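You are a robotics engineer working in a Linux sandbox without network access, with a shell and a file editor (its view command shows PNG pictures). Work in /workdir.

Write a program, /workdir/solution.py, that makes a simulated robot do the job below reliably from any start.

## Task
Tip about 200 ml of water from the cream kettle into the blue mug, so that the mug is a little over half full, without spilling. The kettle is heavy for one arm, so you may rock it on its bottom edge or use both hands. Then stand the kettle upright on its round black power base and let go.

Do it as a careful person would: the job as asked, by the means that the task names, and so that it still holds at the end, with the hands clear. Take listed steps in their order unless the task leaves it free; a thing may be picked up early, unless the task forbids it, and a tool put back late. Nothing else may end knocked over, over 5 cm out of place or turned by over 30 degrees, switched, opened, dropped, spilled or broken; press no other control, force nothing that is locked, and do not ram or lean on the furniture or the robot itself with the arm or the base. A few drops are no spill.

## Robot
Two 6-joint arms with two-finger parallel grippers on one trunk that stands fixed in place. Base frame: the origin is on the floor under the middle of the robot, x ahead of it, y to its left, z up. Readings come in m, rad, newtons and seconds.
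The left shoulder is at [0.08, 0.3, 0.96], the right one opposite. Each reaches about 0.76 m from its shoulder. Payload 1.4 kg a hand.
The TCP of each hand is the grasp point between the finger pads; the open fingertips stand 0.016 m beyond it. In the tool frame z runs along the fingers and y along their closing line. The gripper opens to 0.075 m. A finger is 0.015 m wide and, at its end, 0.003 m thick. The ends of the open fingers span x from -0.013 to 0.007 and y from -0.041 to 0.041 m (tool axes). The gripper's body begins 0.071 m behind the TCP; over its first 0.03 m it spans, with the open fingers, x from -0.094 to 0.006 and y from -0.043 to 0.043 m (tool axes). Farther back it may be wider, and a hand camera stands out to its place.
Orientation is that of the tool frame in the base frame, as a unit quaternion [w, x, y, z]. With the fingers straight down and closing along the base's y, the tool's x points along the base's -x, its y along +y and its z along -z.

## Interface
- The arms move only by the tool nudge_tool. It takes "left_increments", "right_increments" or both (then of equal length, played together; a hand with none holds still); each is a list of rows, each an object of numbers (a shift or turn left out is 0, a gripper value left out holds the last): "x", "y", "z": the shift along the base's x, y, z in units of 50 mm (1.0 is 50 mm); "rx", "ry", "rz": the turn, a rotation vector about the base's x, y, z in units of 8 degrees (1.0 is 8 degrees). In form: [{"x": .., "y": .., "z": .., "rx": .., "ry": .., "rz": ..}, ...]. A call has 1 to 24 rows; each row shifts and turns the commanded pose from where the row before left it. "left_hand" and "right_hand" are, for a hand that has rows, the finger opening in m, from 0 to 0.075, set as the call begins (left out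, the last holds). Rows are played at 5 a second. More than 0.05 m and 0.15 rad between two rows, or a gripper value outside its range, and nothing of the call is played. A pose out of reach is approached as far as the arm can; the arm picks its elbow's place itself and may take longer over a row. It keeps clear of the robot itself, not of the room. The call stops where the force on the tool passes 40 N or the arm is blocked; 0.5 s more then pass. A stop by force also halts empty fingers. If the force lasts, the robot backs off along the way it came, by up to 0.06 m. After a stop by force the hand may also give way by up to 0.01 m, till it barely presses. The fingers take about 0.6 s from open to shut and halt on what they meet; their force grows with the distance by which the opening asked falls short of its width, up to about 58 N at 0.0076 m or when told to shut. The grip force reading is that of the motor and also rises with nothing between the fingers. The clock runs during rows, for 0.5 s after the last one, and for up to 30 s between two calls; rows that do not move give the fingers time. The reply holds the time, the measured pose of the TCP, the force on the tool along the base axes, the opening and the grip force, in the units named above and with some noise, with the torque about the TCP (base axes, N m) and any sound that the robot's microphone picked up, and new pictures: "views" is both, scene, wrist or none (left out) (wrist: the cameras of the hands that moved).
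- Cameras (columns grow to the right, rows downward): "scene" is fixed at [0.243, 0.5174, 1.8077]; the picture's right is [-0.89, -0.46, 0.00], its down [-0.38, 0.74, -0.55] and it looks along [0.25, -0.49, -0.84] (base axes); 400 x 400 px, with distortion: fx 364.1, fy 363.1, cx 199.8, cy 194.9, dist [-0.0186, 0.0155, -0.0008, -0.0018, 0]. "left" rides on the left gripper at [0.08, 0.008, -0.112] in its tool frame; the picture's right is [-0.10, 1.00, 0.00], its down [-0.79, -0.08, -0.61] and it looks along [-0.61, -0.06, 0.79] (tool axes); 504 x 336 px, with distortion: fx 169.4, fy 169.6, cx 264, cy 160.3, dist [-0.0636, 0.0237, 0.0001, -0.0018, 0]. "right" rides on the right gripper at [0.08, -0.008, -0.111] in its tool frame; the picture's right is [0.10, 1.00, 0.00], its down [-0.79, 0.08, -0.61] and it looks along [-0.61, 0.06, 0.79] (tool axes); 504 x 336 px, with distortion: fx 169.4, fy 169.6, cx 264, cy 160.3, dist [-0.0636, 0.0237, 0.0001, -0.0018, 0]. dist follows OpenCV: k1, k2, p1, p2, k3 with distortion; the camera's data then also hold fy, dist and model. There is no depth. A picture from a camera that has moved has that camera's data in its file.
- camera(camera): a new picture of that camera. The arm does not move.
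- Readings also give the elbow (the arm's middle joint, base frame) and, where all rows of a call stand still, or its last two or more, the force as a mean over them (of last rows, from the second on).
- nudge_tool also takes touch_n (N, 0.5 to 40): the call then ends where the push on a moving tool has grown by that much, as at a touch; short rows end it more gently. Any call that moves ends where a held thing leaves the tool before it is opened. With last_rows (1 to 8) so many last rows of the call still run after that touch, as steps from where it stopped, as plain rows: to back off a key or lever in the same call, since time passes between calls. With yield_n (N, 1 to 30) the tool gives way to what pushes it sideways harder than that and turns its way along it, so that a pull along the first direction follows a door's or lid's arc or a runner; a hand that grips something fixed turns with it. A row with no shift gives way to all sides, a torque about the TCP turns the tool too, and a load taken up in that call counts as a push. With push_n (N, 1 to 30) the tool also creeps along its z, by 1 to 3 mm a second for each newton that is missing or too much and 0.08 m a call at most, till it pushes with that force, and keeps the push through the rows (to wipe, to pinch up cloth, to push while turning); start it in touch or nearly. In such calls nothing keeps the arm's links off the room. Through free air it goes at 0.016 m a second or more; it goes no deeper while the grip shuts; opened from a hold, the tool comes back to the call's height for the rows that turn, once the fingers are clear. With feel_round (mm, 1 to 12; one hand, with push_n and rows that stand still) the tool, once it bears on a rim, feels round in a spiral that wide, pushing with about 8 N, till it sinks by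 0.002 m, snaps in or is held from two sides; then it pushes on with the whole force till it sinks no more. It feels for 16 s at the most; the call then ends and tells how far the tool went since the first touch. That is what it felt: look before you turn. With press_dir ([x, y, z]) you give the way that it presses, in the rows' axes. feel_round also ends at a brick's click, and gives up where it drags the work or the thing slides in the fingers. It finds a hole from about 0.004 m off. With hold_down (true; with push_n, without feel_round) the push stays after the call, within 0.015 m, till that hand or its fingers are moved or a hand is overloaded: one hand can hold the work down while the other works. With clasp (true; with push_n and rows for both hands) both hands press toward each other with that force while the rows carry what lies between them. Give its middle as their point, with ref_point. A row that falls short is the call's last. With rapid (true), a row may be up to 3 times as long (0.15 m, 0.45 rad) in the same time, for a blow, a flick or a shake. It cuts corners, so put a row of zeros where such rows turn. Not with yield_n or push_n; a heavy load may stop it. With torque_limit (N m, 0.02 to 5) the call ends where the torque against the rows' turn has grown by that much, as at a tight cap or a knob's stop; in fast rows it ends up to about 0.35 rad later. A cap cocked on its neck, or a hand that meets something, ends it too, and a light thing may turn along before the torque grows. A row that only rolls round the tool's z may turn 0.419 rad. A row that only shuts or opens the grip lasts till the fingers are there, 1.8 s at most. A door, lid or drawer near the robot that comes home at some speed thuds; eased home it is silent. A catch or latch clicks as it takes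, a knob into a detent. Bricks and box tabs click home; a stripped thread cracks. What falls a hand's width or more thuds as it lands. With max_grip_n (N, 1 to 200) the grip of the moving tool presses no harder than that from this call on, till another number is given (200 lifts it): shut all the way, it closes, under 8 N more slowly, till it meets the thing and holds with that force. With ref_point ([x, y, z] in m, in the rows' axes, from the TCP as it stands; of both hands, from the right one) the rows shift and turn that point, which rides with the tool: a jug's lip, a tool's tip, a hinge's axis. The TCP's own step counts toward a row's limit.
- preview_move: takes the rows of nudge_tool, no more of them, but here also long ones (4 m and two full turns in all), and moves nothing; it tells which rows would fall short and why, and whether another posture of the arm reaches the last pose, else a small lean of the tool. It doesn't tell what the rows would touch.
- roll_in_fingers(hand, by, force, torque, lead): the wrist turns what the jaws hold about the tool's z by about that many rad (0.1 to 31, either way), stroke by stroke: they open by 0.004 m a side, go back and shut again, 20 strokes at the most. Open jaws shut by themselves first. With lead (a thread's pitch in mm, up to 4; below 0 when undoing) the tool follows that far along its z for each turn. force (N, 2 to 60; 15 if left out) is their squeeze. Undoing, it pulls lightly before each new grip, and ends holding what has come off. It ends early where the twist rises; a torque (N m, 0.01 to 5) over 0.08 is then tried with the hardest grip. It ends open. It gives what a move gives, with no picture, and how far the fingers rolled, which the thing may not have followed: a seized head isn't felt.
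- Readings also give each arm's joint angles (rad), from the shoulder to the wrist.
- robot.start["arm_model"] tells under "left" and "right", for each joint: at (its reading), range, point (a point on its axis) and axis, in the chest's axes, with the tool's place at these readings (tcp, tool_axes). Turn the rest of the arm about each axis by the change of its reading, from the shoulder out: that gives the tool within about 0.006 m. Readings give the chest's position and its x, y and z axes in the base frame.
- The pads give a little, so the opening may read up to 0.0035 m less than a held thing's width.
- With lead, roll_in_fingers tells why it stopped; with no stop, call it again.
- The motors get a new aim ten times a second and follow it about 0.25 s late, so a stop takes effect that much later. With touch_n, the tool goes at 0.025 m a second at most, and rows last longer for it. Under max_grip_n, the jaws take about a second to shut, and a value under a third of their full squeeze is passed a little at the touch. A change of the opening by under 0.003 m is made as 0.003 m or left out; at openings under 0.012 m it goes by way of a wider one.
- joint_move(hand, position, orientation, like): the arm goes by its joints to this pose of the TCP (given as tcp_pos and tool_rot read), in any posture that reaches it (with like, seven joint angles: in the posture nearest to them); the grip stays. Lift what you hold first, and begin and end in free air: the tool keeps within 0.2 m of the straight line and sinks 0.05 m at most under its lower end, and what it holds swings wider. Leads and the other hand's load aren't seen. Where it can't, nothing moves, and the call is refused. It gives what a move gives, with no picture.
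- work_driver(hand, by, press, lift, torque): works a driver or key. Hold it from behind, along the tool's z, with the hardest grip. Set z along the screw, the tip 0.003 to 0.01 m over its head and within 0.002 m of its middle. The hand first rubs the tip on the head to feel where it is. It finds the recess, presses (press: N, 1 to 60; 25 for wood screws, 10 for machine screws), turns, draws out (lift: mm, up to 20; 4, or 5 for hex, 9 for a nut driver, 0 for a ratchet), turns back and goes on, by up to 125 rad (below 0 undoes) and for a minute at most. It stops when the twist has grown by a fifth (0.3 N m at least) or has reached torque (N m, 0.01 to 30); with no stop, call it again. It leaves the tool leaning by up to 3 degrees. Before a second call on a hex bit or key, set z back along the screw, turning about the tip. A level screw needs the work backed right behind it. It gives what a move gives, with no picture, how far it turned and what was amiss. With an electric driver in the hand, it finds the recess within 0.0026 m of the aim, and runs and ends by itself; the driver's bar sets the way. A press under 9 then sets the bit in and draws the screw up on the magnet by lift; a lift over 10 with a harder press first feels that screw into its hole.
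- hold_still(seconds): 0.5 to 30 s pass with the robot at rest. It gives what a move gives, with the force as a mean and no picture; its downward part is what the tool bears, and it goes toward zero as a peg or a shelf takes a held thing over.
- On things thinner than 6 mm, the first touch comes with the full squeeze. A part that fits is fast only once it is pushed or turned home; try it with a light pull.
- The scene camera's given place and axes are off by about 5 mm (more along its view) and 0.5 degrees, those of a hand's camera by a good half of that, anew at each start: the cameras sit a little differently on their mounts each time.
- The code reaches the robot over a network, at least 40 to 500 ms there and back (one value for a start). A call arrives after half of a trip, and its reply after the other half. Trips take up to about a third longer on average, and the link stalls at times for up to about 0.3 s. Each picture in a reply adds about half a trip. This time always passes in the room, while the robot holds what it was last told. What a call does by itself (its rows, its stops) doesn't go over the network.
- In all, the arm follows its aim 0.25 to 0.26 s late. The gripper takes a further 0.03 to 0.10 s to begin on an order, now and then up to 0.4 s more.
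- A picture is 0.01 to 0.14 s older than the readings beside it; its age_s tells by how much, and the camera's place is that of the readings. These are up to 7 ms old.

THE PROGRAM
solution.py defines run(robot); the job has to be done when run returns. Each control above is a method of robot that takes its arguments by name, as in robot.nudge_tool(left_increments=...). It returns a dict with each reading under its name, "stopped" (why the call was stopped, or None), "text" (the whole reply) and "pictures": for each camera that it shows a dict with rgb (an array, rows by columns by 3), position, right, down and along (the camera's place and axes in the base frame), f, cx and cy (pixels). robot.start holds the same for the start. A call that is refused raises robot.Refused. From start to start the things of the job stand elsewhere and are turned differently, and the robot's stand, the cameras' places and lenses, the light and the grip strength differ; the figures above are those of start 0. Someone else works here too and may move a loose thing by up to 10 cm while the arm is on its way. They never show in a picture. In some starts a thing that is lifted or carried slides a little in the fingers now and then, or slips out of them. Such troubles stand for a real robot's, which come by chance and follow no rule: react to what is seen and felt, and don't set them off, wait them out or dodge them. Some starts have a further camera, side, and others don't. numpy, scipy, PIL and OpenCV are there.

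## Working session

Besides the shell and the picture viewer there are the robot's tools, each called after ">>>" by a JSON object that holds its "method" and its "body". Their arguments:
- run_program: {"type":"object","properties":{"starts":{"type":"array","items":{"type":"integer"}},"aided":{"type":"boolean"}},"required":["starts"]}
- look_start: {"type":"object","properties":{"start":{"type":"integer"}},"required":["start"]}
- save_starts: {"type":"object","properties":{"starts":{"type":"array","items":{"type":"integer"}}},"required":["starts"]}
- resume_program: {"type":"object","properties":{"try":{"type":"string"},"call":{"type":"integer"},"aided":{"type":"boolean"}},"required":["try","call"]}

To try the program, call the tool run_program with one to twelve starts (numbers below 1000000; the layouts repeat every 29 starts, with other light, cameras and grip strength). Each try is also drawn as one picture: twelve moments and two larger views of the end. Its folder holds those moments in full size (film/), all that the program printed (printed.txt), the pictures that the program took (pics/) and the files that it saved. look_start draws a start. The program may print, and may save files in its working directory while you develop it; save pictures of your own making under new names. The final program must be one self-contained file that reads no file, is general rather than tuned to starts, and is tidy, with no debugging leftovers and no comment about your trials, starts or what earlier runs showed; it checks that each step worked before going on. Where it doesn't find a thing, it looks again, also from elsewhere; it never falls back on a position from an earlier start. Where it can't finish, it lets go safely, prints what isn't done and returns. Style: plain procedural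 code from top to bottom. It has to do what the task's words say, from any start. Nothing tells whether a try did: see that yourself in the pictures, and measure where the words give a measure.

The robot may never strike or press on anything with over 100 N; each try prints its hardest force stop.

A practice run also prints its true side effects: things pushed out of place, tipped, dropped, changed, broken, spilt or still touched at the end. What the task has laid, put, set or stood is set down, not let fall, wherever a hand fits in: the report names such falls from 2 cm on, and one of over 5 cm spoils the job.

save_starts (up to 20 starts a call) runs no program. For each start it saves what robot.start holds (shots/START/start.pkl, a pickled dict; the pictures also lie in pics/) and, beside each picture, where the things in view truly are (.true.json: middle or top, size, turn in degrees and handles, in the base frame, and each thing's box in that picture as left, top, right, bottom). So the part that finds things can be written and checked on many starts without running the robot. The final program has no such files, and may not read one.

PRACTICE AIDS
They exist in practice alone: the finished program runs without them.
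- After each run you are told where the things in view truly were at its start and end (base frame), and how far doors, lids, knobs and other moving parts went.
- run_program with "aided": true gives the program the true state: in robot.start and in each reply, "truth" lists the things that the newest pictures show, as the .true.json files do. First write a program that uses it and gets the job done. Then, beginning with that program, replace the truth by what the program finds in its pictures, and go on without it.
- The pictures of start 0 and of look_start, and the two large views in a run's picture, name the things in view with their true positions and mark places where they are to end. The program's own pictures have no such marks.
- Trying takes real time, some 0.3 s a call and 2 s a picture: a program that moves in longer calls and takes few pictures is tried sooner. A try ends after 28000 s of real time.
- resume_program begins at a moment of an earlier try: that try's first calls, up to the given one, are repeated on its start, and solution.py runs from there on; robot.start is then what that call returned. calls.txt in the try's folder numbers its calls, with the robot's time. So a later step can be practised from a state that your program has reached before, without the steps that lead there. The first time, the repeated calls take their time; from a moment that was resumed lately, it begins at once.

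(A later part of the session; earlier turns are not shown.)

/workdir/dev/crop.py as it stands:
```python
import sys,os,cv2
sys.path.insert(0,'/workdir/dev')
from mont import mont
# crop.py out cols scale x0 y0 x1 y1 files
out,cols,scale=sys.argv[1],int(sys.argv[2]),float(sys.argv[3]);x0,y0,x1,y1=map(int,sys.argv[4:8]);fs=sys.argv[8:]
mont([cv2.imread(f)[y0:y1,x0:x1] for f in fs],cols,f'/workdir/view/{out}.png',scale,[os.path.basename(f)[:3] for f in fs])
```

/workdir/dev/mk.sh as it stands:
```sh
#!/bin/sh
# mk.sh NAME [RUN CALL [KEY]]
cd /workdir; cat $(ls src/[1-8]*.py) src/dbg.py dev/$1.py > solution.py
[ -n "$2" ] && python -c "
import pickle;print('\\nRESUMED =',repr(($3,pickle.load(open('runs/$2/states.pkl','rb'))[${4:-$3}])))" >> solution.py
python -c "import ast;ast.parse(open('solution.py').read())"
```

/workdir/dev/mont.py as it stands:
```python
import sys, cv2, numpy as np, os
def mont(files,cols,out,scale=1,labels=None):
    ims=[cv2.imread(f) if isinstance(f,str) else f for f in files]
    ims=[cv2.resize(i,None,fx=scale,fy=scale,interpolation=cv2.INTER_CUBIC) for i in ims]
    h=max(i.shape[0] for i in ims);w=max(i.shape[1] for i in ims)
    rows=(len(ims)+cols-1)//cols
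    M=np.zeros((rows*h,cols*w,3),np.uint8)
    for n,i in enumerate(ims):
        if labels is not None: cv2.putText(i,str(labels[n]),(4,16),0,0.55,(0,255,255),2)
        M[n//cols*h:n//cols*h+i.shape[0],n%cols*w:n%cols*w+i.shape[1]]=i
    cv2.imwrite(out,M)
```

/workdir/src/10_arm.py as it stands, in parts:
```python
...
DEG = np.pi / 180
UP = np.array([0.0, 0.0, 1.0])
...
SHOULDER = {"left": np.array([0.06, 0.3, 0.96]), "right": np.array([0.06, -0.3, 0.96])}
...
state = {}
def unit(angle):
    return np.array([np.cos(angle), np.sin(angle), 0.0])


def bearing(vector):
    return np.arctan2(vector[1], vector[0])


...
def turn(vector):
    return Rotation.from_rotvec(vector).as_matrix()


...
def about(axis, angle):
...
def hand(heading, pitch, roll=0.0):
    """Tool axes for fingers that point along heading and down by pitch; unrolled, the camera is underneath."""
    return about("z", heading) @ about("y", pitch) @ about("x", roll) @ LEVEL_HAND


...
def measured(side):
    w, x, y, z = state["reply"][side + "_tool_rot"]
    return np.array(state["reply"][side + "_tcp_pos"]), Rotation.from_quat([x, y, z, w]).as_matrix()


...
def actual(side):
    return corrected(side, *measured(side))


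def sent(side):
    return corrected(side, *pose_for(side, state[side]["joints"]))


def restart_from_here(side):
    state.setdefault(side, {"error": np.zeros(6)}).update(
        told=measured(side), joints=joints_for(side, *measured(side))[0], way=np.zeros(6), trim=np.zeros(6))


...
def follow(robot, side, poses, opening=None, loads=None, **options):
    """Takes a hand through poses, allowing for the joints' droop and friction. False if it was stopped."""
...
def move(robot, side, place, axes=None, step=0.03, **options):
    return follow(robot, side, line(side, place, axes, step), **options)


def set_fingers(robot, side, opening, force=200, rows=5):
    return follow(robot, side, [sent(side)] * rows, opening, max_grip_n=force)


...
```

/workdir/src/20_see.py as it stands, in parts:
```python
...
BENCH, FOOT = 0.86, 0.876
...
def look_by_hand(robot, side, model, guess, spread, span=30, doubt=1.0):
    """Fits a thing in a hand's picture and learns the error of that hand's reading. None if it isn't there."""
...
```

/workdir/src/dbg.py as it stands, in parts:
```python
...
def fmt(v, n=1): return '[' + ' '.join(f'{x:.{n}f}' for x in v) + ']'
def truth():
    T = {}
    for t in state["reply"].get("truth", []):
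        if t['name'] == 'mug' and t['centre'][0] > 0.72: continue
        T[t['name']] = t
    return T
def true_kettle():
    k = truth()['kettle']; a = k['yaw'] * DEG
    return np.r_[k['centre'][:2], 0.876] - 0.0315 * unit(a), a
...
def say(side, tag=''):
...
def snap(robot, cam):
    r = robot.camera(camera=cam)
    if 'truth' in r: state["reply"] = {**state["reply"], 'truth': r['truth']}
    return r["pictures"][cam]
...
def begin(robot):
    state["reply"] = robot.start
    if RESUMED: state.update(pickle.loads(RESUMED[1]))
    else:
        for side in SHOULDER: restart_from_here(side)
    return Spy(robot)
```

View /workdir/view/a.png

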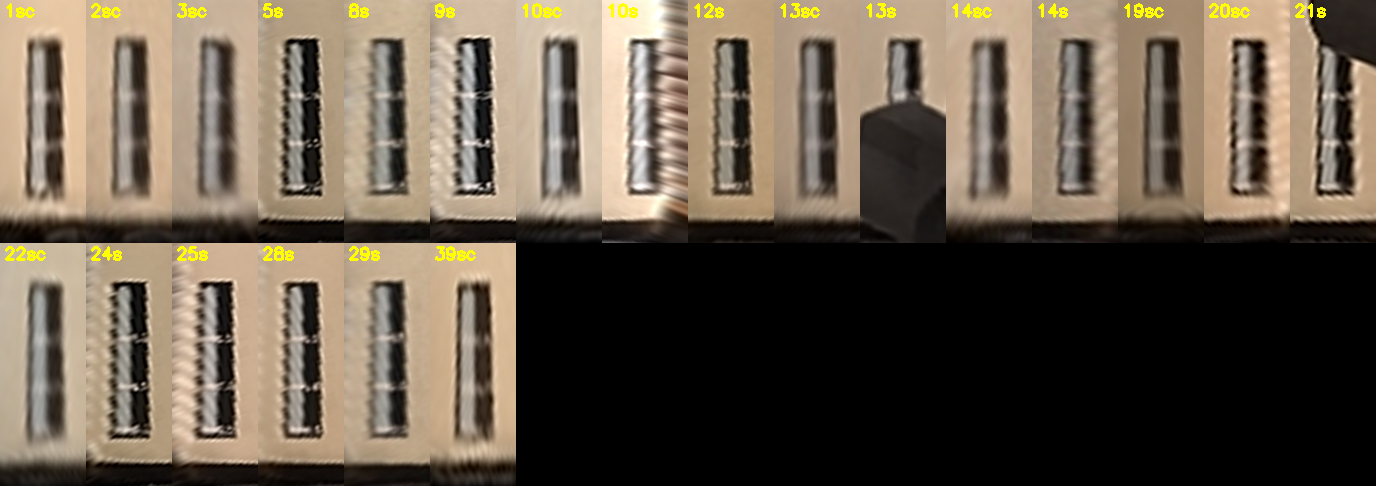

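```bash
cd /workdir; cat > dev/e14.py <<'E'
CAM = np.array([0.08, -0.008, -0.111])
def watch_pose(m):
    h = bearing(m - SHOULDER['right']); R = hand(h + 20 * DEG, 32 * DEG, -92 * DEG)
    eye = m + 0.07 * UP + 0.25 * (-0.5 * unit(h + 35 * DEG) + 0.866 * UP)
    return eye - R @ CAM, R

def run(robot):
    robot = begin(robot); snap(robot, 'scene')
    c, a = true_kettle(); phi = a + np.pi; m = c + 0.26 * unit(phi); m[2] = BENCH
    for side in SHOULDER:
        p, R = measured(side); q = Rotation.from_matrix(R).as_quat()
        state['reply'] = robot.joint_move(hand=side, position=(p + 0.01 * UP).tolist(), orientation=q[[3, 0, 1, 2]].tolist())
        restart_from_here(side); state[side]['told'] = (p + 0.01 * UP, R)
    move(robot, 'left', np.array([0.55, 0.38, 1.12]), hand(0, 10 * DEG))
    move(robot, 'right', *watch_pose(m), opening=0.0)
    side = 'left'; K = np.r_[c[:2], phi, 0, 0]; sp = [0, 0, 0, 0.004, 0.004]
    bar = c + 0.124 * unit(a) + 0.12 * UP; R = hand(phi + 85 * DEG, -10 * DEG)
    move(robot, side, bar - 0.12 * R[:, 2] + 0.01 * UP, hand(phi + 85 * DEG, 20 * DEG)); look_by_hand(robot, side, standing_kettle, K, sp)
    move(robot, side, bar - 0.05 * R[:, 2], R, opening=0.05); look_by_hand(robot, side, standing_kettle, K, sp, 14, 0.5)
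    move(robot, side, bar + 0.004 * R[:, 2], R, step=0.01)
    set_fingers(robot, side, 0.0); say(side, 'grip')
    p0, R0 = actual(side); piv = c + 0.08 * unit(phi); ax = unit(phi + np.pi / 2)
    def pose(t): Q = turn(ax * t); return piv + Q @ (p0 - piv), Q @ R0
    def load(t):
        tan = np.cross(ax, pose(t)[0] - piv); return np.r_[tan / np.linalg.norm(tan) * 5 * (1 - t / (36 * DEG)) * min(1, t / (4 * DEG)), 0, 0, 0]
    t = 0
    for t1 in (20, 40, 60, 64, 66, 68, 70, 72, 74, 76, 78, 80, 82, 84, 86, 88):
        T = np.arange(t + 1, t1 + 0.1, 1.0) * DEG; t = t1; T = np.r_[T, T[-1], T[-1]]
        follow(robot, side, [pose(x) for x in T], loads=[load(x) for x in T])
        if t >= 60: snap(robot, 'right')
        say(side, f't{t}')
    snap(robot, 'scene')
E
dev/mk.sh e14
```

```text
(no output)
```

>>> {"method": "resume_program", "body": {"try": "018_start6", "call": 32, "aided": true}}

```text
start 6: the program ran to its end; ended at 116 s after 42 calls; force stops 0; side effects: kettle tipped; spilled 407 ml or g; kettle base was pushed out of place; kettle is still touched; something was spilt; picture: runs/023_start6/film.png
truly, at the start (base frame, m): kettle middle [0.76, 0.087, 0.974], turned -90.0 degrees; mug middle [0.382, 0.188, 0.907], turned 48.0 degrees; kettle base middle [0.76, 0.118, 0.871], turned -90.0 degrees; ukulele a string middle [0.394, -0.227, 0.929], slid to -0.0 (shut 0.0, open 0.003); ukulele e string middle [0.405, -0.227, 0.929], slid to -0.0 (shut 0.0, open 0.003); ukulele c string middle [0.417, -0.228, 0.929], slid to -0.0 (shut 0.0, open 0.003); ukulele a peg middle [0.362, -0.427, 0.898], turned to 0.0 degrees (shut -180.0, open 180.0); ukulele g string middle [0.428, -0.228, 0.929], slid to -0.0 (shut 0.0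, open 0.003); ukulele e peg middle [0.36, -0.463, 0.898], turned to 0.0 degrees (shut -180.0, open 180.0); ukulele g peg middle [0.446, -0.43, 0.898], turned to -0.0 degrees (shut -180.0, open 180.0); cleaning sponge middle [0.56, 0.18, 0.875]; ukulele middle [0.41, -0.241, 0.894], turned 178.0 degrees; ukulele c peg middle [0.445, -0.466, 0.898], turned to -0.0 degrees (shut -180.0, open 180.0); foam windscreen middle [0.54, -0.43, 0.889]; bench tuner middle [0.56, -0.15, 0.87], turned -90.0 degrees; hand microphone middle [0.39, -0.629, 0.884], turned 95.0 degrees
truly, at the end (base frame, m): kettle middle [0.62, 0.062, 0.987], turned 36.0 degrees; mug middle [0.382, 0.188, 0.907], turned 48.0 degrees; kettle base middle [0.713, 0.155, 0.872], turned -84.0 degrees; kettle lid middle [0.563, -0.022, 0.961], turned to -0.0 degrees (shut 0.0, open 82.0); kettle switch middle [0.743, 0.07, 1.01], turned to -0.0 degrees (shut 0.0, open 14.0); metronome rod middle [0.641, -0.13, 0.99], turned to -0.0 degrees (shut -30.0, open 30.0); ukulele middle [0.41, -0.241, 0.894], turned 178.0 degrees; metronome run knob middle [0.622, -0.1, 0.896], turned to 0.0 degrees (shut 0.0, open 90.0); metronome middle [0.678, -0.13, 0.965], turned -90.0 degrees; cleaning sponge middle [0.56, 0.18, 0.875]; bench tuner middle [0.56, -0.15, 0.87], turned -90.0 degrees; ukulele g string middle [0.428, -0.228, 0.929], slid to -0.0 (shut 0.0, open 0.003); ukulele c string middle [0.417, -0.228, 0.929], slid to -0.0 (shut 0.0, open 0.003); ukulele e string middle [0.405, -0.227, 0.929], slid to -0.0 (shut 0.0, open 0.003); ukulele a string middle [0.394, -0.227, 0.929], slid to -0.0 (shut 0.0, open 0.003); metronome tempo knob middle [0.622, -0.16, 0.896], turned to 135.0 degrees (shut 0.0, open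 270.0)
truly, parts that move: ukulele a string slides from 0 (shut) to 3 (open) mm: -0 at the start, -0 to -0 on the way, -0 at the end; ukulele e string slides from 0 (shut) to 3 (open) mm: -0 at the start, -0 to -0 on the way, -0 at the end; ukulele c string slides from 0 (shut) to 3 (open) mm: -0 at the start, -0 to -0 on the way, -0 at the end; ukulele a peg turns from -180 (shut) to 180 (open) degrees: 0 at the start, 0 to 0 on the way, 0 at the end; ukulele g string slides from 0 (shut) to 3 (open) mm: -0 at the start, -0 to -0 on the way, -0 at the end; ukulele e peg turns from -180 (shut) to 180 (open) degrees: 0 at the start, 0 to 0 on the way, 0 at the end; ukulele g peg turns from -180 (shut) to 180 (open) degrees: -0 at the start, -0 to -0 on the way, -0 at the end; ukulele c peg turns from -180 (shut) to 180 (open) degrees: -0 at the start, -0 to -0 on the way, -0 at the end
8 K[0.710 0.157] y52 t0 B[0.713 0.155] y-84 M[0.369 0.174] y48 z0.86 t0
t20    83 l p=[0.762 0.223 1.039] ypr=[-45 -7 19] e=[3 7 -16] r=[-2 4 1] w=22.8 K[0.690 0.131] y52 t15 B[0.713 0.155] y-83 M[0.369 0.174] y48 z0.86 t0
t40    88 l p=[0.720 0.171 1.086] ypr=[-47 -4 40] e=[6 10 -11] r=[-1 3 2] w=22.8 K[0.660 0.094] y52 t36 B[0.713 0.155] y-83 M[0.369 0.174] y48 z0.86 t0
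t60    93 l p=[0.673 0.114 1.107] ypr=[-47 -1 62] e=[9 16 -5] r=[-1 1 3] w=22.8 K[0.629 0.055] y53 t59 B[0.713 0.155] y-83 M[0.369 0.174] y48 z0.86 t0
t64    95 l p=[0.664 0.101 1.108] ypr=[-47 -1 67] e=[11 16 -4] r=[-0 0 3] w=22.8 K[0.624 0.048] y53 t63 B[0.713 0.155] y-83 M[0.369 0.174] y48 z0.86 t0
t66    97 l p=[0.659 0.096 1.107] ypr=[-47 -0 69] e=[11 17 -4] r=[0 -0 4] w=22.8 K[0.622 0.046] y53 t66 B[0.713 0.155] y-83 M[0.369 0.174] y48 z0.86 t0
t68    98 l p=[0.655 0.090 1.106] ypr=[-47 0 71] e=[12 18 -4] r=[0 -0 4] w=22.8 K[0.619 0.043] y53 t68 B[0.713 0.155] y-83 M[0.369 0.174] y48 z0.86 t0
t70    100 l p=[0.651 0.085 1.105] ypr=[-46 1 73] e=[13 20 -4] r=[0 -0 4] w=22.8 K[0.617 0.041] y53 t70 B[0.713 0.155] y-83 M[0.369 0.174] y48 z0.86 t0
t72    102 l p=[0.646 0.081 1.103] ypr=[-45 1 75] e=[14 21 -4] r=[1 -0 5] w=22.8 K[0.615 0.039] y54 t73 B[0.713 0.155] y-83 M[0.369 0.174] y48 z0.86 t0
t74    104 l p=[0.643 0.077 1.102] ypr=[-45 1 77] e=[15 23 -4] r=[1 -0 5] w=22.8 K[0.613 0.038] y54 t75 B[0.713 0.155] y-84 M[0.369 0.174] y48 z0.86 t0
t76    105 l p=[0.638 0.072 1.100] ypr=[-44 2 79] e=[16 25 -4] r=[1 -0 6] w=22.8 K[0.612 0.035] y55 t77 B[0.713 0.155] y-84 M[0.369 0.174] y48 z0.86 t0
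t78    107 l p=[0.635 0.069 1.098] ypr=[-44 2 81] e=[17 28 -3] r=[1 -0 6] w=22.8 K[0.610 0.034] y55 t79 B[0.713 0.155] y-84 M[0.369 0.174] y48 z0.86 t0
t80    109 l p=[0.631 0.065 1.096] ypr=[-44 3 83] e=[18 30 -3] r=[1 -1 6] w=22.8 K[0.609 0.034] y55 t81 B[0.713 0.155] y-84 M[0.369 0.174] y48 z0.86 t0
t82    110 l p=[0.628 0.062 1.094] ypr=[-43 3 85] e=[20 33 -2] r=[1 -0 7] w=22.8 K[0.608 0.035] y56 t83 B[0.713 0.155] y-84 M[0.369 0.174] y48 z0.86 t0
t84    112 l p=[0.624 0.059 1.091] ypr=[-42 4 87] e=[21 36 -2] r=[1 -0 8] w=22.8 K[0.606 0.036] y55 t85 B[0.713 0.155] y-84 M[0.369 0.174] y48 z0.86 t0
t86    114 l p=[0.621 0.056 1.088] ypr=[-41 4 89] e=[23 39 -1] r=[1 -0 8] w=22.8 K[0.602 0.039] y51 t87 B[0.713 0.155] y-84 M[0.369 0.174] y48 z0.86 t0
t88    116 l p=[0.617 0.052 1.086] ypr=[-41 4 91] e=[24 41 0] r=[1 -0 9] w=22.8 K[0.595 0.043] y36 t89 B[0.713 0.155] y-84 M[0.369 0.174] y48 z0.86 t0
```

```bash
cd /workdir; python dev/crop.py a 4 2 250 20 440 150 $(ls runs/023_start6/pics/*right.png | tail -14)
```

```text
(no output)
```

View /workdir/view/a.png

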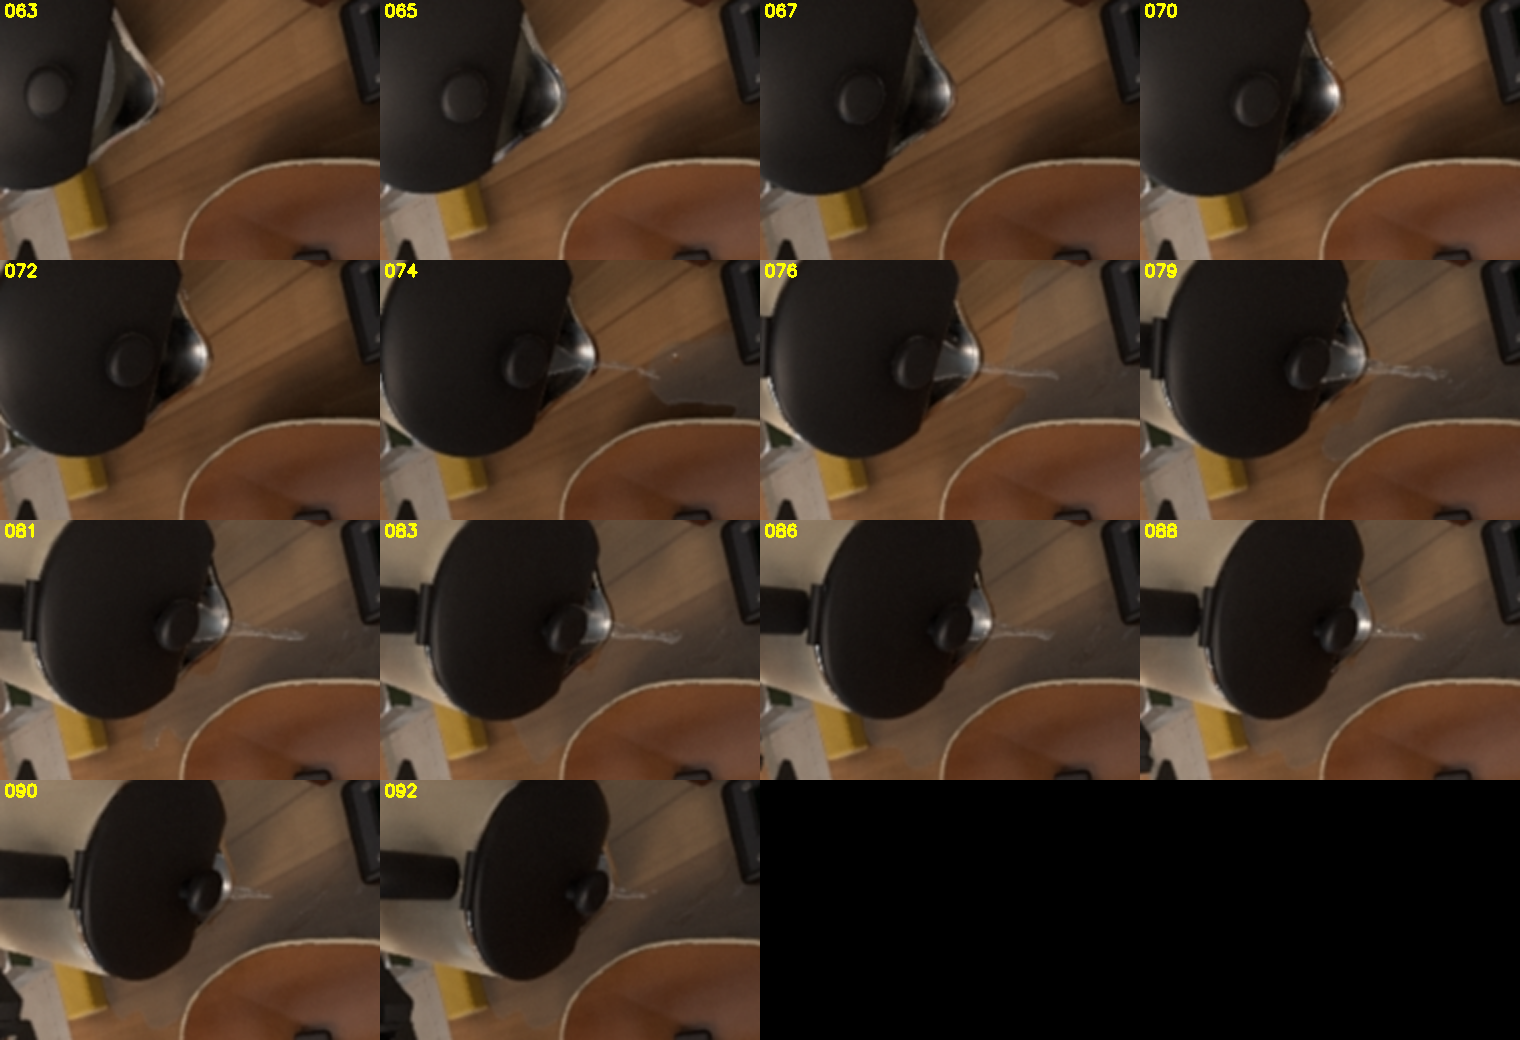

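```bash
cd /workdir; for r in 009_start23 010_start23 011_start23 013_start23; do echo "== $r"; sed -n '/^def run/,$p' runs/$r/solution.py | cut -c1-200; cut -c1-210 runs/$r/printed.txt | tail -14; done
```

```text
== 009_start23
def run(robot):
    b=Bot(robot); h='right'
    b.cmd[h]=(np.array([0.775,-0.157,1.02]),ori(3*D,0))
    p,R=pose(b.r,h); com=np.array([0.767,-0.033,0.95])
    for i,f in enumerate(np.arange(0.6,27,0.6)):
        P=b.line(h,*loaded(h,p+[0,0,0.005],R,[0,0,f],com),n=1)
        b.play({h:P})
        z=truth(b.r)['kettle']['foot_top_z'][0]
        if i%3==2 or b.r['stopped']: b.show(h,f'f={f:.1f}');kstate(b.r)
        if z>0.89 or b.r['stopped']: break
    b.pic('side'); b.pic('right')
    r=robot.hold_still(seconds=5); b.r=r; b.show(h,'hold');kstate(r)
f=1.8      t=14.8 r p=[ 0.771  -0.1538  1.021 ] ypr=[ 4.2  3.  -3.4] err=[ -1.2   0.9 -23.6] rot=[-2.6  3.8  0.5] F=[1.6, -0.3, -2.4] M=[-0.14, -0.69, 0.01] w=0.0225 g=59.2 q=[ 14.   56.4  53.9 -17.2  -9.8  -2.
   K c=[0.767, -0.063, 0.975] yaw=-88.0 tilt=1 z=[0.876, 1.073] h=[0.77, -0.156, 0.99] B=[0.76, -0.032] lid=-0.0 switch=0.0 
f=3.6      t=17.3 r p=[ 0.7708 -0.1542  1.0219] ypr=[ 4.2  3.4 -3.2] err=[ -1.1  -0.4 -43.9] rot=[-4.2  6.5  0.4] F=[-8.4, -2.1, -7.7] M=[-0.31, -0.77, 0.08] w=0.0225 g=58.7 q=[ 14.   56.3  53.5 -16.5  -9.8  -2
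   K c=[0.767, -0.063, 0.975] yaw=-88.0 tilt=1 z=[0.876, 1.073] h=[0.77, -0.156, 0.99] B=[0.76, -0.032] lid=-0.0 switch=0.0 
STOP stopped in row 1 (right hand): the arm was blocked; the commanded pose is now the measured one
f=5.4      t=20.1 r p=[ 0.7706 -0.1535  1.0188] ypr=[ 4.3  3.9 -3.5] err=[0. 0. 0.] rot=[0. 0. 0.] F=[-1.8, -1.1, -0.5] M=[-0.04, -0.46, 0.22] w=0.0225 g=58.8 q=[ 14.1  56.5  53.4 -16.   -9.8  -2.9] STOPPED
   K c=[0.767, -0.062, 0.975] yaw=-88.0 tilt=1 z=[0.876, 1.073] h=[0.77, -0.156, 0.99] B=[0.76, -0.032] lid=-0.0 switch=0.0 
hold       t=26.0 r p=[ 0.7707 -0.1534  1.0187] ypr=[ 4.3  3.8 -3.4] err=[ 0.1  0.1 -0.1] rot=[ 0.1 -0.1 -0.1] F=[0.2, -0.1, -0.7] M=[-0.06, -0.53, 0.04] w=0.0225 g=59.1 q=[ 14.1  56.5  53.4 -16.   -9.7  -2.8] 
   K c=[0.767, -0.062, 0.975] yaw=-88.0 tilt=1 z=[0.876, 1.073] h=[0.77, -0.156, 0.99] B=[0.76, -0.032] lid=-0.0 switch=0.0 
== 010_start23
def run(robot):
    b=Bot(robot); h='right'
    T=truth(robot.start); H=np.array(T['kettle']['handles'][0]); H[2]=0.985
    C=np.array(T['kettle base']['centre']);C[2]=0.876
    b.move(h,[0.40,-0.30,1.15],ori(0,45*D))
    b.move(h,[0.55,-0.17,1.10],ori(0,10*D))
    b.move(h,H+[-0.06,-0.003,0],ori(0,10*D),grip=0.04)
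    b.move(h,H+[0.005,-0.002,0],step=0.01,views='wrist'); brief(b,h)
    b.grip(h,0.0,n=6,views='both'); brief(b,h)
    p,R=b.cmd[h]
    for a in (-5,-10,-15,-20,-10,0,5):
        b.move(h,C+Rz(a*D)@(p-C),Rz(a*D)@R,step=0.005); brief(b,h,f'turn{a}')
    b.move(h,p,R,step=0.005)
    for k in range(7):
        b.by(h,[-0.01,-0.002,0],step=0.005); brief(b,h,'drag')
    b.pic('side')
turn-5  r p=[0.756 -0.159 0.994] ypr=[-4 8 -1] lag=[-2 -0 -9] dq=[0.0 0.1 0.4 1.2 -0.5 1.9] F=[16 5 2] M=[-0.4 0.5 0.1] w=21.8 | K[0.761 -0.069 0.974] y-94 t1 z0.875 B[0.760 -0.032 0.872] y-90
turn-10 r p=[0.746 -0.158 0.994] ypr=[-9 8 -1] lag=[-3 0 -9] dq=[0.3 0.0 0.2 2.0 -1.2 2.3] F=[16 4 1] M=[-0.3 0.5 0.1] w=21.8 | K[0.758 -0.069 0.974] y-99 t1 z0.875 B[0.760 -0.032 0.872] y-90
turn-15 r p=[0.736 -0.157 0.993] ypr=[-14 8 -1] lag=[-4 1 -8] dq=[0.3 -0.1 0.2 2.1 -1.2 2.1] F=[11 2 2] M=[-0.3 0.3 -0.1] w=21.8 | K[0.756 -0.068 0.975] y-104 t1 z0.875 B[0.760 -0.032 0.872] y-90
turn-20 r p=[0.725 -0.153 0.992] ypr=[-19 8 -1] lag=[-4 0 -7] dq=[0.2 -0.1 0.1 2.4 -0.9 2.2] F=[1 -0 -0] M=[-0.3 0.1 0.2] w=21.8 | K[0.754 -0.067 0.974] y-109 t1 z0.875 B[0.760 -0.032 0.871] y-90
turn-10 r p=[0.740 -0.159 0.993] ypr=[-11 9 -2] lag=[3 1 -8] dq=[-0.4 0.9 -0.9 1.0 1.4 1.8] F=[-3 -0 1] M=[-0.4 -0.3 0.0] w=21.8 | K[0.754 -0.067 0.974] y-101 t0 z0.876 B[0.760 -0.032 0.871] y-90
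turn0   r p=[0.761 -0.162 0.993] ypr=[-1 9 -2] lag=[4 3 -8] dq=[-0.2 1.7 -1.7 0.6 1.0 2.0] F=[-10 -2 -1] M=[-0.4 0.1 -0.2] w=21.8 | K[0.758 -0.069 0.974] y-91 t0 z0.876 B[0.760 -0.032 0.871] y-90
turn5   r p=[0.773 -0.160 0.994] ypr=[4 9 -2] lag=[3 2 -9] dq=[-0.2 1.5 -1.4 0.5 0.8 2.2] F=[-6 -2 -0] M=[-0.4 -0.4 0.1] w=21.8 | K[0.762 -0.069 0.974] y-85 t0 z0.876 B[0.760 -0.032 0.871] y-90
drag    r p=[0.760 -0.162 0.994] ypr=[-0 8 -0] lag=[-5 1 -9] dq=[0.1 -0.6 0.9 2.3 0.0 1.1] F=[20 5 0] M=[-0.3 0.1 -0.4] w=21.8 | K[0.758 -0.072 0.975] y-90 t2 z0.873 B[0.760 -0.033 0.872] y-91
drag    r p=[0.751 -0.165 0.994] ypr=[-0 7 -0] lag=[-6 2 -9] dq=[0.1 -0.7 0.7 2.6 0.5 0.9] F=[16 4 0] M=[-0.3 0.1 -0.3] w=21.8 | K[0.752 -0.075 0.976] y-93 t3 z0.872 B[0.759 -0.035 0.872] y-93
drag    r p=[0.741 -0.169 0.993] ypr=[-1 8 -0] lag=[-6 4 -8] dq=[0.2 -0.7 0.9 2.4 0.7 0.9] F=[15 4 0] M=[-0.2 0.2 -0.3] w=21.8 | K[0.748 -0.079 0.976] y-96 t3 z0.872 B[0.757 -0.040 0.872] y-96
drag    r p=[0.731 -0.172 0.993] ypr=[-1 8 -0] lag=[-6 5 -8] dq=[0.3 -0.7 0.8 2.4 0.9 0.8] F=[15 4 -1] M=[-0.2 0.3 -0.4] w=21.6 | K[0.743 -0.083 0.976] y-100 t3 z0.871 B[0.755 -0.044 0.872] y-99
drag    r p=[0.722 -0.174 0.992] ypr=[-1 8 -0] lag=[-7 5 -7] dq=[0.3 -0.9 1.2 1.9 0.9 0.8] F=[12 3 0] M=[-0.2 0.1 -0.4] w=21.6 | K[0.738 -0.087 0.976] y-102 t3 z0.871 B[0.750 -0.048 0.872] y-102
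drag    r p=[0.713 -0.176 0.992] ypr=[-1 8 -0] lag=[-8 5 -7] dq=[0.4 -0.9 1.3 1.9 0.9 0.7] F=[11 3 -1] M=[-0.2 0.1 -0.5] w=21.6 | K[0.733 -0.090 0.976] y-106 t3 z0.871 B[0.748 -0.052 0.872] y-105
drag    r p=[0.702 -0.179 0.992] ypr=[-1 8 -0] lag=[-7 6 -7] dq=[0.4 -0.8 1.1 1.7 0.9 0.6] F=[11 2 0] M=[-0.2 0.1 -0.4] w=21.4 | K[0.728 -0.095 0.976] y-110 t3 z0.871 B[0.745 -0.058 0.872] y-109
== 011_start23
def run(robot):
    b=Bot(robot); h='right'
    b.cmd[h]=(np.array([0.765,-0.159,0.985]),ori(0,10*D))
    p,R=pose(b.r,h); C=np.array([0.76,-0.034,0.876])
    p=C+Rz(12*D)@(p-C); R=Rz(12*D)@R
    b.move(h,p,R,step=0.005); brief(b,h)
    u=Rz(12*D)@[0,1,0]; ax=np.cross([0,0,1],u); piv=C+0.076*u
    for a in range(3,70,3):
        Q=rv(ax*a*D); pt=piv+Q@(p-piv); Rt=Q@R
        Rt=Ry(-min(a,30)/30*12*D)@Rt
        f=max(0,5*(1-a/35))
        if ik(h,pt,Rt)[1]<0.001: print('reach');break
        b.move(h,*loaded(h,pt,Rt,[0,0,f],pt),step=0.008,views='scene' if a%9==0 else 'none'); brief(b,h,f'a{a}')
        if a%9==0: b.pic('side')
        if b.r['stopped']: break
        r p=[0.787 -0.157 0.994] ypr=[11 9 -3] lag=[2 2 -1] dq=[-0.1 1.2 -1.9 0.6 1.0 0.8] F=[-14 -2 -2] M=[-0.2 -0.2 -0.2] w=21.8 | K[0.765 -0.068 0.974] y-79 t0 z0.876 B[0.760 -0.032 0.871] y-90
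a3      r p=[0.786 -0.153 0.997] ypr=[11 9 -3] lag=[2 5 58] dq=[0.5 -2.3 -2.2 -2.7 -0.4 -1.7] F=[-8 -3 -8] M=[0.3 -0.3 0.1] w=21.8 | K[0.765 -0.068 0.974] y-79 t0 z0.876 B[0.760 -0.032 0.871] y-90
a6      r p=[0.786 -0.151 1.002] ypr=[11 9 -5] lag=[1 8 59] dq=[0.9 -2.4 -1.7 -3.4 -0.6 -3.1] F=[-8 -4 -6] M=[0.6 0.1 0.2] w=21.8 | K[0.764 -0.065 0.976] y-79 t1 z0.876 B[0.760 -0.032 0.871] y-90
a9      r p=[0.784 -0.145 1.010] ypr=[10 8 -8] lag=[0 10 55] dq=[1.2 -2.0 -1.4 -3.9 -0.8 -4.0] F=[4 -2 -3] M=[0.7 0.4 0.3] w=21.8 | K[0.763 -0.061 0.981] y-79 t4 z0.875 B[0.760 -0.032 0.871] y-90
a12     r p=[0.782 -0.138 1.022] ypr=[9 7 -11] lag=[-0 10 48] dq=[1.1 -1.8 -1.0 -4.1 -0.6 -3.8] F=[6 -1 -2] M=[0.7 0.6 0.4] w=21.8 | K[0.761 -0.054 0.986] y-78 t7 z0.873 B[0.760 -0.032 0.871] y-90
a15     r p=[0.781 -0.130 1.032] ypr=[9 5 -14] lag=[-1 10 42] dq=[1.1 -1.3 -1.2 -3.4 -0.5 -4.1] F=[15 2 0] M=[0.6 0.8 0.2] w=21.8 | K[0.759 -0.048 0.991] y-78 t11 z0.872 B[0.760 -0.032 0.871] y-90
a18     r p=[0.778 -0.117 1.045] ypr=[8 4 -19] lag=[-0 6 32] dq=[0.5 -0.9 -0.7 -3.7 0.0 -2.5] F=[-12 -4 -4] M=[0.4 0.1 0.1] w=21.8 | K[0.756 -0.038 0.998] y-77 t16 z0.871 B[0.760 -0.032 0.871] y-90
a21     r p=[0.775 -0.108 1.054] ypr=[8 2 -22] lag=[1 6 26] dq=[0.6 -0.1 -1.0 -3.5 -0.2 -2.8] F=[-10 -5 -1] M=[0.4 0.4 0.2] w=21.8 | K[0.754 -0.031 1.002] y-77 t19 z0.87 B[0.760 -0.032 0.871] y-90
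a24     r p=[0.773 -0.097 1.063] ypr=[8 1 -25] lag=[1 4 19] dq=[0.5 0.0 -0.4 -3.8 -0.5 -2.4] F=[-17 -8 -2] M=[0.4 0.3 0.4] w=21.8 | K[0.751 -0.022 1.007] y-76 t23 z0.869 B[0.760 -0.032 0.871] y-90
a27     r p=[0.771 -0.086 1.072] ypr=[8 -1 -28] lag=[1 4 12] dq=[0.4 0.4 -0.3 -3.3 -0.4 -2.4] F=[6 1 1] M=[0.3 0.5 0.4] w=21.8 | K[0.749 -0.015 1.010] y-75 t27 z0.868 B[0.760 -0.032 0.871] y-90
a30     r p=[0.769 -0.075 1.080] ypr=[7 -3 -32] lag=[1 3 6] dq=[0.3 1.3 -1.6 -1.8 -0.5 -2.3] F=[-12 -5 -0] M=[0.3 0.4 0.3] w=21.6 | K[0.746 -0.007 1.013] y-74 t30 z0.867 B[0.760 -0.032 0.871] y-90
reach
== 013_start23sed: can't read runs/013_start23/solution.py: No such file or directory
cut: runs/013_start23/printed.txt: No such file or directory
```

```bash
cd /workdir; for r in 007_start23 008_start23; do echo "== $r"; sed -n '/^def run/,$p' runs/$r/solution.py | cut -c1-200 | tail -12; cut -c1-170 runs/$r/printed.txt | tail -12; done; cat runs/023_start6/calls.txt | sed -n '33,56p' | tr '\n' ';'
```

```text
== 007_start23
    p,R=pose(b.r,h); com=np.array([0.767,-0.033,0.95])
    def back():
        b.move(h,*c0,step=0.02,hold=2); b.show(h,'back');kstate(b.r)
    # hold at a lag of about 60 mm
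    b.play({h:[loaded(h,p+[0,0,0.005],R,[0,0,min(f,5)],com) for f in range(1,20)]}); b.show(h,'hold5');kstate(b.r)
    back()
    for top,n in ((10,5),(14,5),(18,6),(22,7)):
        b.play({h:[loaded(h,p+[0,0,0.005],R,[0,0,top*k/n],com) for k in range(1,n+1)]}); b.show(h,f'f{top}');kstate(b.r)
        if not b.r['stopped']:
            b.r=robot.hold_still(seconds=2); b.show(h,'hs');kstate(b.r)
            b.play({h:[b.cmd[h]]*6}); b.show(h,'rows');kstate(b.r)
        back()
back       t=25.4 r p=[ 0.7729 -0.1553  1.0174] ypr=[ 3.5  1.8 -1.6] err=[-2.1  1.7 -2.6] rot=[-1.7  1.7  0.5] F=[-0.3, 1.1, 1.9] M=[-0.68, 0.1, 0.0] w=0.0225 g=59.0 q=[ 
   K c=[0.769, -0.063, 0.975] yaw=-88.0 tilt=1 z=[0.875, 1.075] h=[0.772, -0.157, 0.988] B=[0.761, -0.032] lid=-0.0 switch=0.0 
STOP stopped in row 6 (right hand): the arm was blocked; the commanded pose is now the measured one
f18        t=27.7 r p=[ 0.7692 -0.1543  1.0197] ypr=[ 3.1  5.6 -1.6] err=[0. 0. 0.] rot=[0. 0. 0.] F=[-11.1, -2.7, -3.0] M=[-0.48, -0.75, 0.08] w=0.0225 g=59.2 q=[ 14.2  
   K c=[0.765, -0.062, 0.977] yaw=-89.0 tilt=3 z=[0.873, 1.081] h=[0.767, -0.156, 0.99] B=[0.761, -0.032] lid=-0.0 switch=0.0 
back       t=29.1 r p=[ 0.7728 -0.1551  1.0166] ypr=[ 3.5  1.9 -0.8] err=[-2.2  1.9 -3.4] rot=[-0.9  1.8  0.5] F=[-2.2, 0.8, 1.5] M=[-0.66, -0.03, 0.03] w=0.0223 g=59.0 q
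   K c=[0.768, -0.062, 0.975] yaw=-88.0 tilt=2 z=[0.873, 1.077] h=[0.772, -0.156, 0.987] B=[0.761, -0.032] lid=-0.0 switch=0.0 
STOP stopped in row 7 (right hand): the arm was blocked; the commanded pose is now the measured one
f22        t=31.6 r p=[ 0.7631 -0.1604  1.0181] ypr=[2.5 8.1 0.1] err=[0. 0. 0.] rot=[0. 0. 0.] F=[-10.2, -1.8, -1.9] M=[-0.31, -0.56, 0.16] w=0.0223 g=59.2 q=[ 13.7  54.
   K c=[0.753, -0.067, 0.979] yaw=-86.0 tilt=6 z=[0.869, 1.09] h=[0.761, -0.161, 0.99] B=[0.761, -0.032] lid=-0.0 switch=0.0 
back       t=32.9 r p=[ 0.7772 -0.1555  1.0162] ypr=[ 3.4  1.  -0.5] err=[ 2.2  1.5 -3.8] rot=[-0.5  1.   0.4] F=[-4.0, 0.5, 0.9] M=[-0.74, 0.33, -0.01] w=0.0223 g=59.2 q
   K c=[0.768, -0.064, 0.975] yaw=-84.0 tilt=2 z=[0.874, 1.076] h=[0.777, -0.157, 0.988] B=[0.761, -0.032] lid=-0.0 switch=0.0 
== 008_start23
def run(robot):
    b=Bot(robot); h='right'
    c0=(np.array([0.775,-0.157,1.12]),ori(3*D,0)); b.cmd[h]=c0
    b.play({h:[c0]*12}); b.show(h,'zero');kstate(b.r)
    for k in range(12):
        p,R=b.cmd[h]
        b.move(h,p+[-0.003,0,0.012],Ry(-0.02)@Rx(0.01)@R,step=0.007,hold=2); b.show(h,'up');kstate(b.r)
        if b.r['stopped']: break
zero       t=30.8 r p=[ 0.7722 -0.1565  1.0328] ypr=[ 3.1 11.9 -4.3] err=[ -2.8   0.5 -87.2] rot=[-4.9 11.6  0.5] F=[-10.2, -1.8, -9.9] M=[-0.41, -0.62, -0.03] w=0.0227 g
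   K c=[0.767, -0.066, 0.983] yaw=-90.0 tilt=7 z=[0.873, 1.093] h=[0.768, -0.159, 1.001] B=[0.76, -0.032] lid=-0.0 switch=0.0 
STOP stopped in row 4 (right hand): the arm was blocked; the commanded pose is now the measured one
up         t=32.6 r p=[ 0.7706 -0.1561  1.0293] ypr=[ 3.1 12.6 -4.7] err=[0. 0. 0.] rot=[0. 0. 0.] F=[-3.0, -1.5, -2.2] M=[0.15, -0.6, 0.17] w=0.0227 g=58.8 q=[ 14.   62.
   K c=[0.765, -0.067, 0.983] yaw=-90.0 tilt=7 z=[0.873, 1.093] h=[0.767, -0.16, 1.001] B=[0.76, -0.032] lid=-0.0 switch=-0.0 
33 59.6 s camera;34 60.6 s joint_move;35 61.5 s joint_move;36 63.8 s nudge_tool;37 68.9 s nudge_tool;38 71.1 s nudge_tool;39 71.3 s camera;40 73.3 s nudge_tool;41 73.5 s camera;42 75.7 s nudge_tool;43 77.5 s nudge_tool;44 82.6 s nudge_tool;45 87.7 s nudge_tool;46 92.8 s nudge_tool;47 93.0 s camera;48 94.9 s nudge_tool;49 95.1 s camera;50 96.6 s nudge_tool;51 96.8 s camera;52 98.3 s nudge_tool;53 98.5 s camera;54 100.0 s nudge_tool;55 100.2 s camera;56 101.8 s nudge_tool;
```

```bash
cd /workdir; cat > /tmp/t.py <<'E'
import numpy as np
g=0.002
X,Y,Z=np.meshgrid(np.arange(-0.08,0.08,g)+g/2,np.arange(-0.08,0.08,g)+g/2,np.arange(0.006,0.196,g)+g/2,indexing='ij')
for r0,r1 in((0.078,0.057),(0.075,0.059)):
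  k=np.hypot(X,Y)<r0+(r1-r0)*Z/0.196;x,z=X[k],Z[k]
  for lx,lz in((0.075,0.196),(r1,0.196),(r1+0.004,0.16)):
    print(r0,r1,lx,lz,[(t,int(((z*np.cos(np.radians(t))-x*np.sin(np.radians(t)))<lz*np.cos(np.radians(t))-lx*np.sin(np.radians(t))).sum()*g**3*1e6)) for t in(55,60,65,71,75,80,85,89)])
for V in (300,500,700):
  o=[]
  for t in (0,20,40,50,60,70,80):
    h=z*np.cos(np.radians(t))-x*np.sin(np.radians(t));i=np.argsort(h)[:int(V/8e-3)];o.append((t,round(x[i].mean(),3),round(z[i].mean(),3)))
  print(V,[tuple(map(float,a)) for a in o])
E
python /tmp/t.py
```

```text
0.078 0.057 0.075 0.196 [(55, 1290), (60, 1010), (65, 753), (71, 481), (75, 326), (80, 166), (85, 51), (89, 3)]
0.078 0.057 0.057 0.196 [(55, 1649), (60, 1386), (65, 1124), (71, 827), (75, 645), (80, 438), (85, 257), (89, 135)]
0.078 0.057 0.061 0.16 [(55, 1077), (60, 881), (65, 701), (71, 507), (75, 392), (80, 264), (85, 153), (89, 80)]
0.075 0.059 0.075 0.196 [(55, 1246), (60, 972), (65, 720), (71, 453), (75, 302), (80, 146), (85, 38), (89, 0)]
0.075 0.059 0.059 0.196 [(55, 1562), (60, 1303), (65, 1046), (71, 755), (75, 578), (80, 379), (85, 207), (89, 96)]
0.075 0.059 0.063 0.16 [(55, 1000), (60, 808), (65, 633), (71, 446), (75, 336), (80, 215), (85, 112), (89, 48)]
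300 [(0.0, 0.0, 0.015), (20.0, 0.025, 0.019), (40.0, 0.038, 0.026), (50.0, 0.042, 0.03), (60.0, 0.045, 0.035), (70.0, 0.048, 0.042), (80.0, 0.052, 0.055)]
500 [(0.0, 0.0, 0.021), (20.0, 0.015, 0.023), (40.0, 0.029, 0.031), (50.0, 0.034, 0.036), (60.0, 0.038, 0.042), (70.0, 0.042, 0.051), (80.0, 0.046, 0.067)]
700 [(0.0, 0.0, 0.027), (20.0, 0.01, 0.029), (40.0, 0.023, 0.036), (50.0, 0.028, 0.041), (60.0, 0.033, 0.048), (70.0, 0.037, 0.058), (80.0, 0.042, 0.073)]
```

```bash
cd /workdir; cat > dev/e15.py <<'E'
def run(robot):
    robot = begin(robot); side = 'left'
    c = np.array([0.711, 0.160, FOOT]); phi = -129 * DEG; K = about('z', phi)
    p0, R0 = sent(side); piv = c + 0.08 * unit(phi); ax = unit(phi + np.pi / 2); W = 13.5
    def pose(t, up=0): Q = turn(ax * (t - 40 * DEG)); return piv + Q @ (p0 - piv) + up * UP, Q @ R0
    def load(t, s):
        p = pose(t)[0]; com = piv + turn(ax * t) @ K @ [0.004 - 0.08, 0, 0.072]
        tan = np.cross(ax, p - piv); need = np.cross(com - piv, W * UP) @ ax
        return (1 - s) * np.r_[tan * need / (tan @ tan), 0, 0, 0] + s * np.r_[W * UP, np.cross(com - p, W * UP)]
    def go(T, S_, U, tag):
        ok = follow(robot, side, [pose(t * DEG, u) for t, u in zip(T, U)], loads=[load(t * DEG, s) for t, s in zip(T, S_)]); say(side, tag)
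        k = truth()['kettle']; print('   ', k['foot_top_z'], k['centre'], state['reply']['left_force'], fmt((state[side]['told'][0] - measured(side)[0]) * 1000, 0))
        return ok
    for a, b in ((0, 0.4), (0.4, 0.7), (0.7, 1.0)):
        s = np.linspace(a, b, 7)[1:]
        if not go(40 + 18 * s, s, 0 * s, f's{b}'): return
    for a, b in ((0, 0.03), (0.03, 0.06), (0.06, 0.09)):
        u = np.linspace(a, b, 7)[1:]
        if not go(58 + 0 * u, 1 + 0 * u, u, f'u{b}'): return
        snap(robot, 'right')
    state['reply'] = robot.hold_still(seconds=20); say(side, 'hold'); snap(robot, 'right'); snap(robot, 'scene'); snap(robot, 'left')
E
dev/mk.sh e15 023_start6 45 13
```

```text
(no output)
```

>>> {"method": "resume_program", "body": {"try": "023_start6", "call": 45, "aided": true}}

```text
start 6: the program ran to its end; ended at 94 s after 3 calls; force stops 0; side effects: kettle tipped; kettle base was pushed out of place; kettle is still touched; picture: runs/024_start6/film.png
truly, at the start (base frame, m): kettle middle [0.76, 0.087, 0.974], turned -90.0 degrees; mug middle [0.382, 0.188, 0.907], turned 48.0 degrees; kettle base middle [0.76, 0.118, 0.871], turned -90.0 degrees; ukulele a string middle [0.394, -0.227, 0.929], slid to -0.0 (shut 0.0, open 0.003); ukulele e string middle [0.405, -0.227, 0.929], slid to -0.0 (shut 0.0, open 0.003); ukulele c string middle [0.417, -0.228, 0.929], slid to -0.0 (shut 0.0, open 0.003); ukulele a peg middle [0.362, -0.427, 0.898], turned to 0.0 degrees (shut -180.0, open 180.0); ukulele g string middle [0.428, -0.228, 0.929], slid to -0.0 (shut 0.0, open 0.003); ukulele e peg middle [0.36, -0.463, 0.898], turned to 0.0 degrees (shut -180.0, open 180.0); ukulele g peg middle [0.446, -0.43, 0.898],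 turned to -0.0 degrees (shut -180.0, open 180.0); cleaning sponge middle [0.56, 0.18, 0.875]; ukulele middle [0.41, -0.241, 0.894], turned 178.0 degrees; ukulele c peg middle [0.445, -0.466, 0.898], turned to -0.0 degrees (shut -180.0, open 180.0); foam windscreen middle [0.54, -0.43, 0.889]; bench tuner middle [0.56, -0.15, 0.87], turned -90.0 degrees; hand microphone middle [0.39, -0.629, 0.884], turned 95.0 degrees
truly, at the end (base frame, m): kettle middle [0.648, 0.085, 1.018], turned 48.0 degrees; mug middle [0.382, 0.188, 0.907], turned 48.0 degrees; kettle base middle [0.712, 0.155, 0.871], turned -83.0 degrees; kettle lid middle [0.584, 0.009, 1.05], turned to -0.0 degrees (shut 0.0, open 82.0); kettle switch middle [0.771, 0.082, 0.995], turned to -0.0 degrees (shut 0.0, open 14.0); metronome rod middle [0.641, -0.13, 0.99], turned to -0.0 degrees (shut -30.0, open 30.0); ukulele middle [0.41, -0.241, 0.894], turned 178.0 degrees; metronome run knob middle [0.622, -0.1, 0.896], turned to 0.0 degrees (shut 0.0, open 90.0); bench tuner middle [0.56, -0.15, 0.87], turned -90.0 degrees; ukulele g string middle [0.428, -0.228, 0.929], slid to -0.0 (shut 0.0, open 0.003); ukulele c string middle [0.417, -0.228, 0.929], slid to -0.0 (shut 0.0, open 0.003); ukulele e string middle [0.405, -0.227, 0.929], slid to -0.0 (shut 0.0, open 0.003); ukulele a string middle [0.394, -0.227, 0.929], slid to -0.0 (shut 0.0, open 0.003); cleaning sponge middle [0.56, 0.18, 0.875]; metronome middle [0.678, -0.13, 0.965], turned -90.0 degrees; string packet middle [0.915, 0.07, 1.304], turned -90.0 degrees
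truly, parts that move: ukulele a string slides from 0 (shut) to 3 (open) mm: -0 at the start, -0 to -0 on the way, -0 at the end; ukulele e string slides from 0 (shut) to 3 (open) mm: -0 at the start, -0 to -0 on the way, -0 at the end; ukulele c string slides from 0 (shut) to 3 (open) mm: -0 at the start, -0 to -0 on the way, -0 at the end; ukulele a peg turns from -180 (shut) to 180 (open) degrees: 0 at the start, 0 to 0 on the way, 0 at the end; ukulele g string slides from 0 (shut) to 3 (open) mm: -0 at the start, -0 to -0 on the way, -0 at the end; ukulele e peg turns from -180 (shut) to 180 (open) degrees: 0 at the start, 0 to 0 on the way, 0 at the end; ukulele g peg turns from -180 (shut) to 180 (open) degrees: -0 at the start, -0 to -0 on the way, -0 at the end; ukulele c peg turns from -180 (shut) to 180 (open) degrees: -0 at the start, -0 to -0 on the way, -0 at the end
s0.4   90 l p=[0.700 0.141 1.107] ypr=[-48 -4 49] e=[4 3 1] r=[-0 1 1] w=22.8 K[0.647 0.079] y50 t45 B[0.713 0.155] y-83 M[0.369 0.174] y48 z0.86 t0
    [0.872, 1.166] [0.667, 0.103, 1.019] [9.5, -1.0, -4.2] [-10 -2 46]
s0.7   92 l p=[0.685 0.124 1.114] ypr=[-49 -2 55] e=[2 3 3] r=[0 1 1] w=22.8 K[0.637 0.069] y50 t51 B[0.713 0.155] y-83 M[0.369 0.174] y48 z0.86 t0
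    [0.873, 1.166] [0.657, 0.093, 1.019] [10.7, -1.5, -7.5] [-15 1 79]
The left arm was stopped: stopped in row 6 (left hand): the arm was blocked; the commanded pose is now the measured one
s1.0   94 l p=[0.672 0.109 1.111] ypr=[-49 -0 60] e=[0 -0 0] r=[-0 -0 0] w=22.8 K[0.627 0.062] y48 t57 B[0.712 0.155] y-83 M[0.369 0.174] y48 z0.86 t0
    [0.871, 1.164] [0.648, 0.085, 1.018] [-1.0, 0.2, -1.0] [0 0 0]
```

```bash
cd /workdir; python - <<'E'
s=open('dev/e15.py').read()
s=s.replace('''    for a, b in ((0, 0.4), (0.4, 0.7), (0.7, 1.0)):
        s = np.linspace(a, b, 7)[1:]
        if not go(40 + 18 * s, s, 0 * s, f's{b}'): return
''','''    for a, b, t0, t1, n in ((0, 0.5, 40, 42, 5), (0.5, 0.75, 42, 50, 4), (0.75, 0.9, 50, 56, 3), (0.9, 1.0, 56, 60, 3)):
        s = np.linspace(a, b, n + 1)[1:]
        if not go(np.linspace(t0, t1, n + 1)[1:], s, 0 * s, f's{b}'): return
''').replace('58 + 0 * u','60 + 0 * u')
open('dev/e15.py','w').write(s)
E
dev/mk.sh e15 023_start6 45 13
```

```text
(no output)
```

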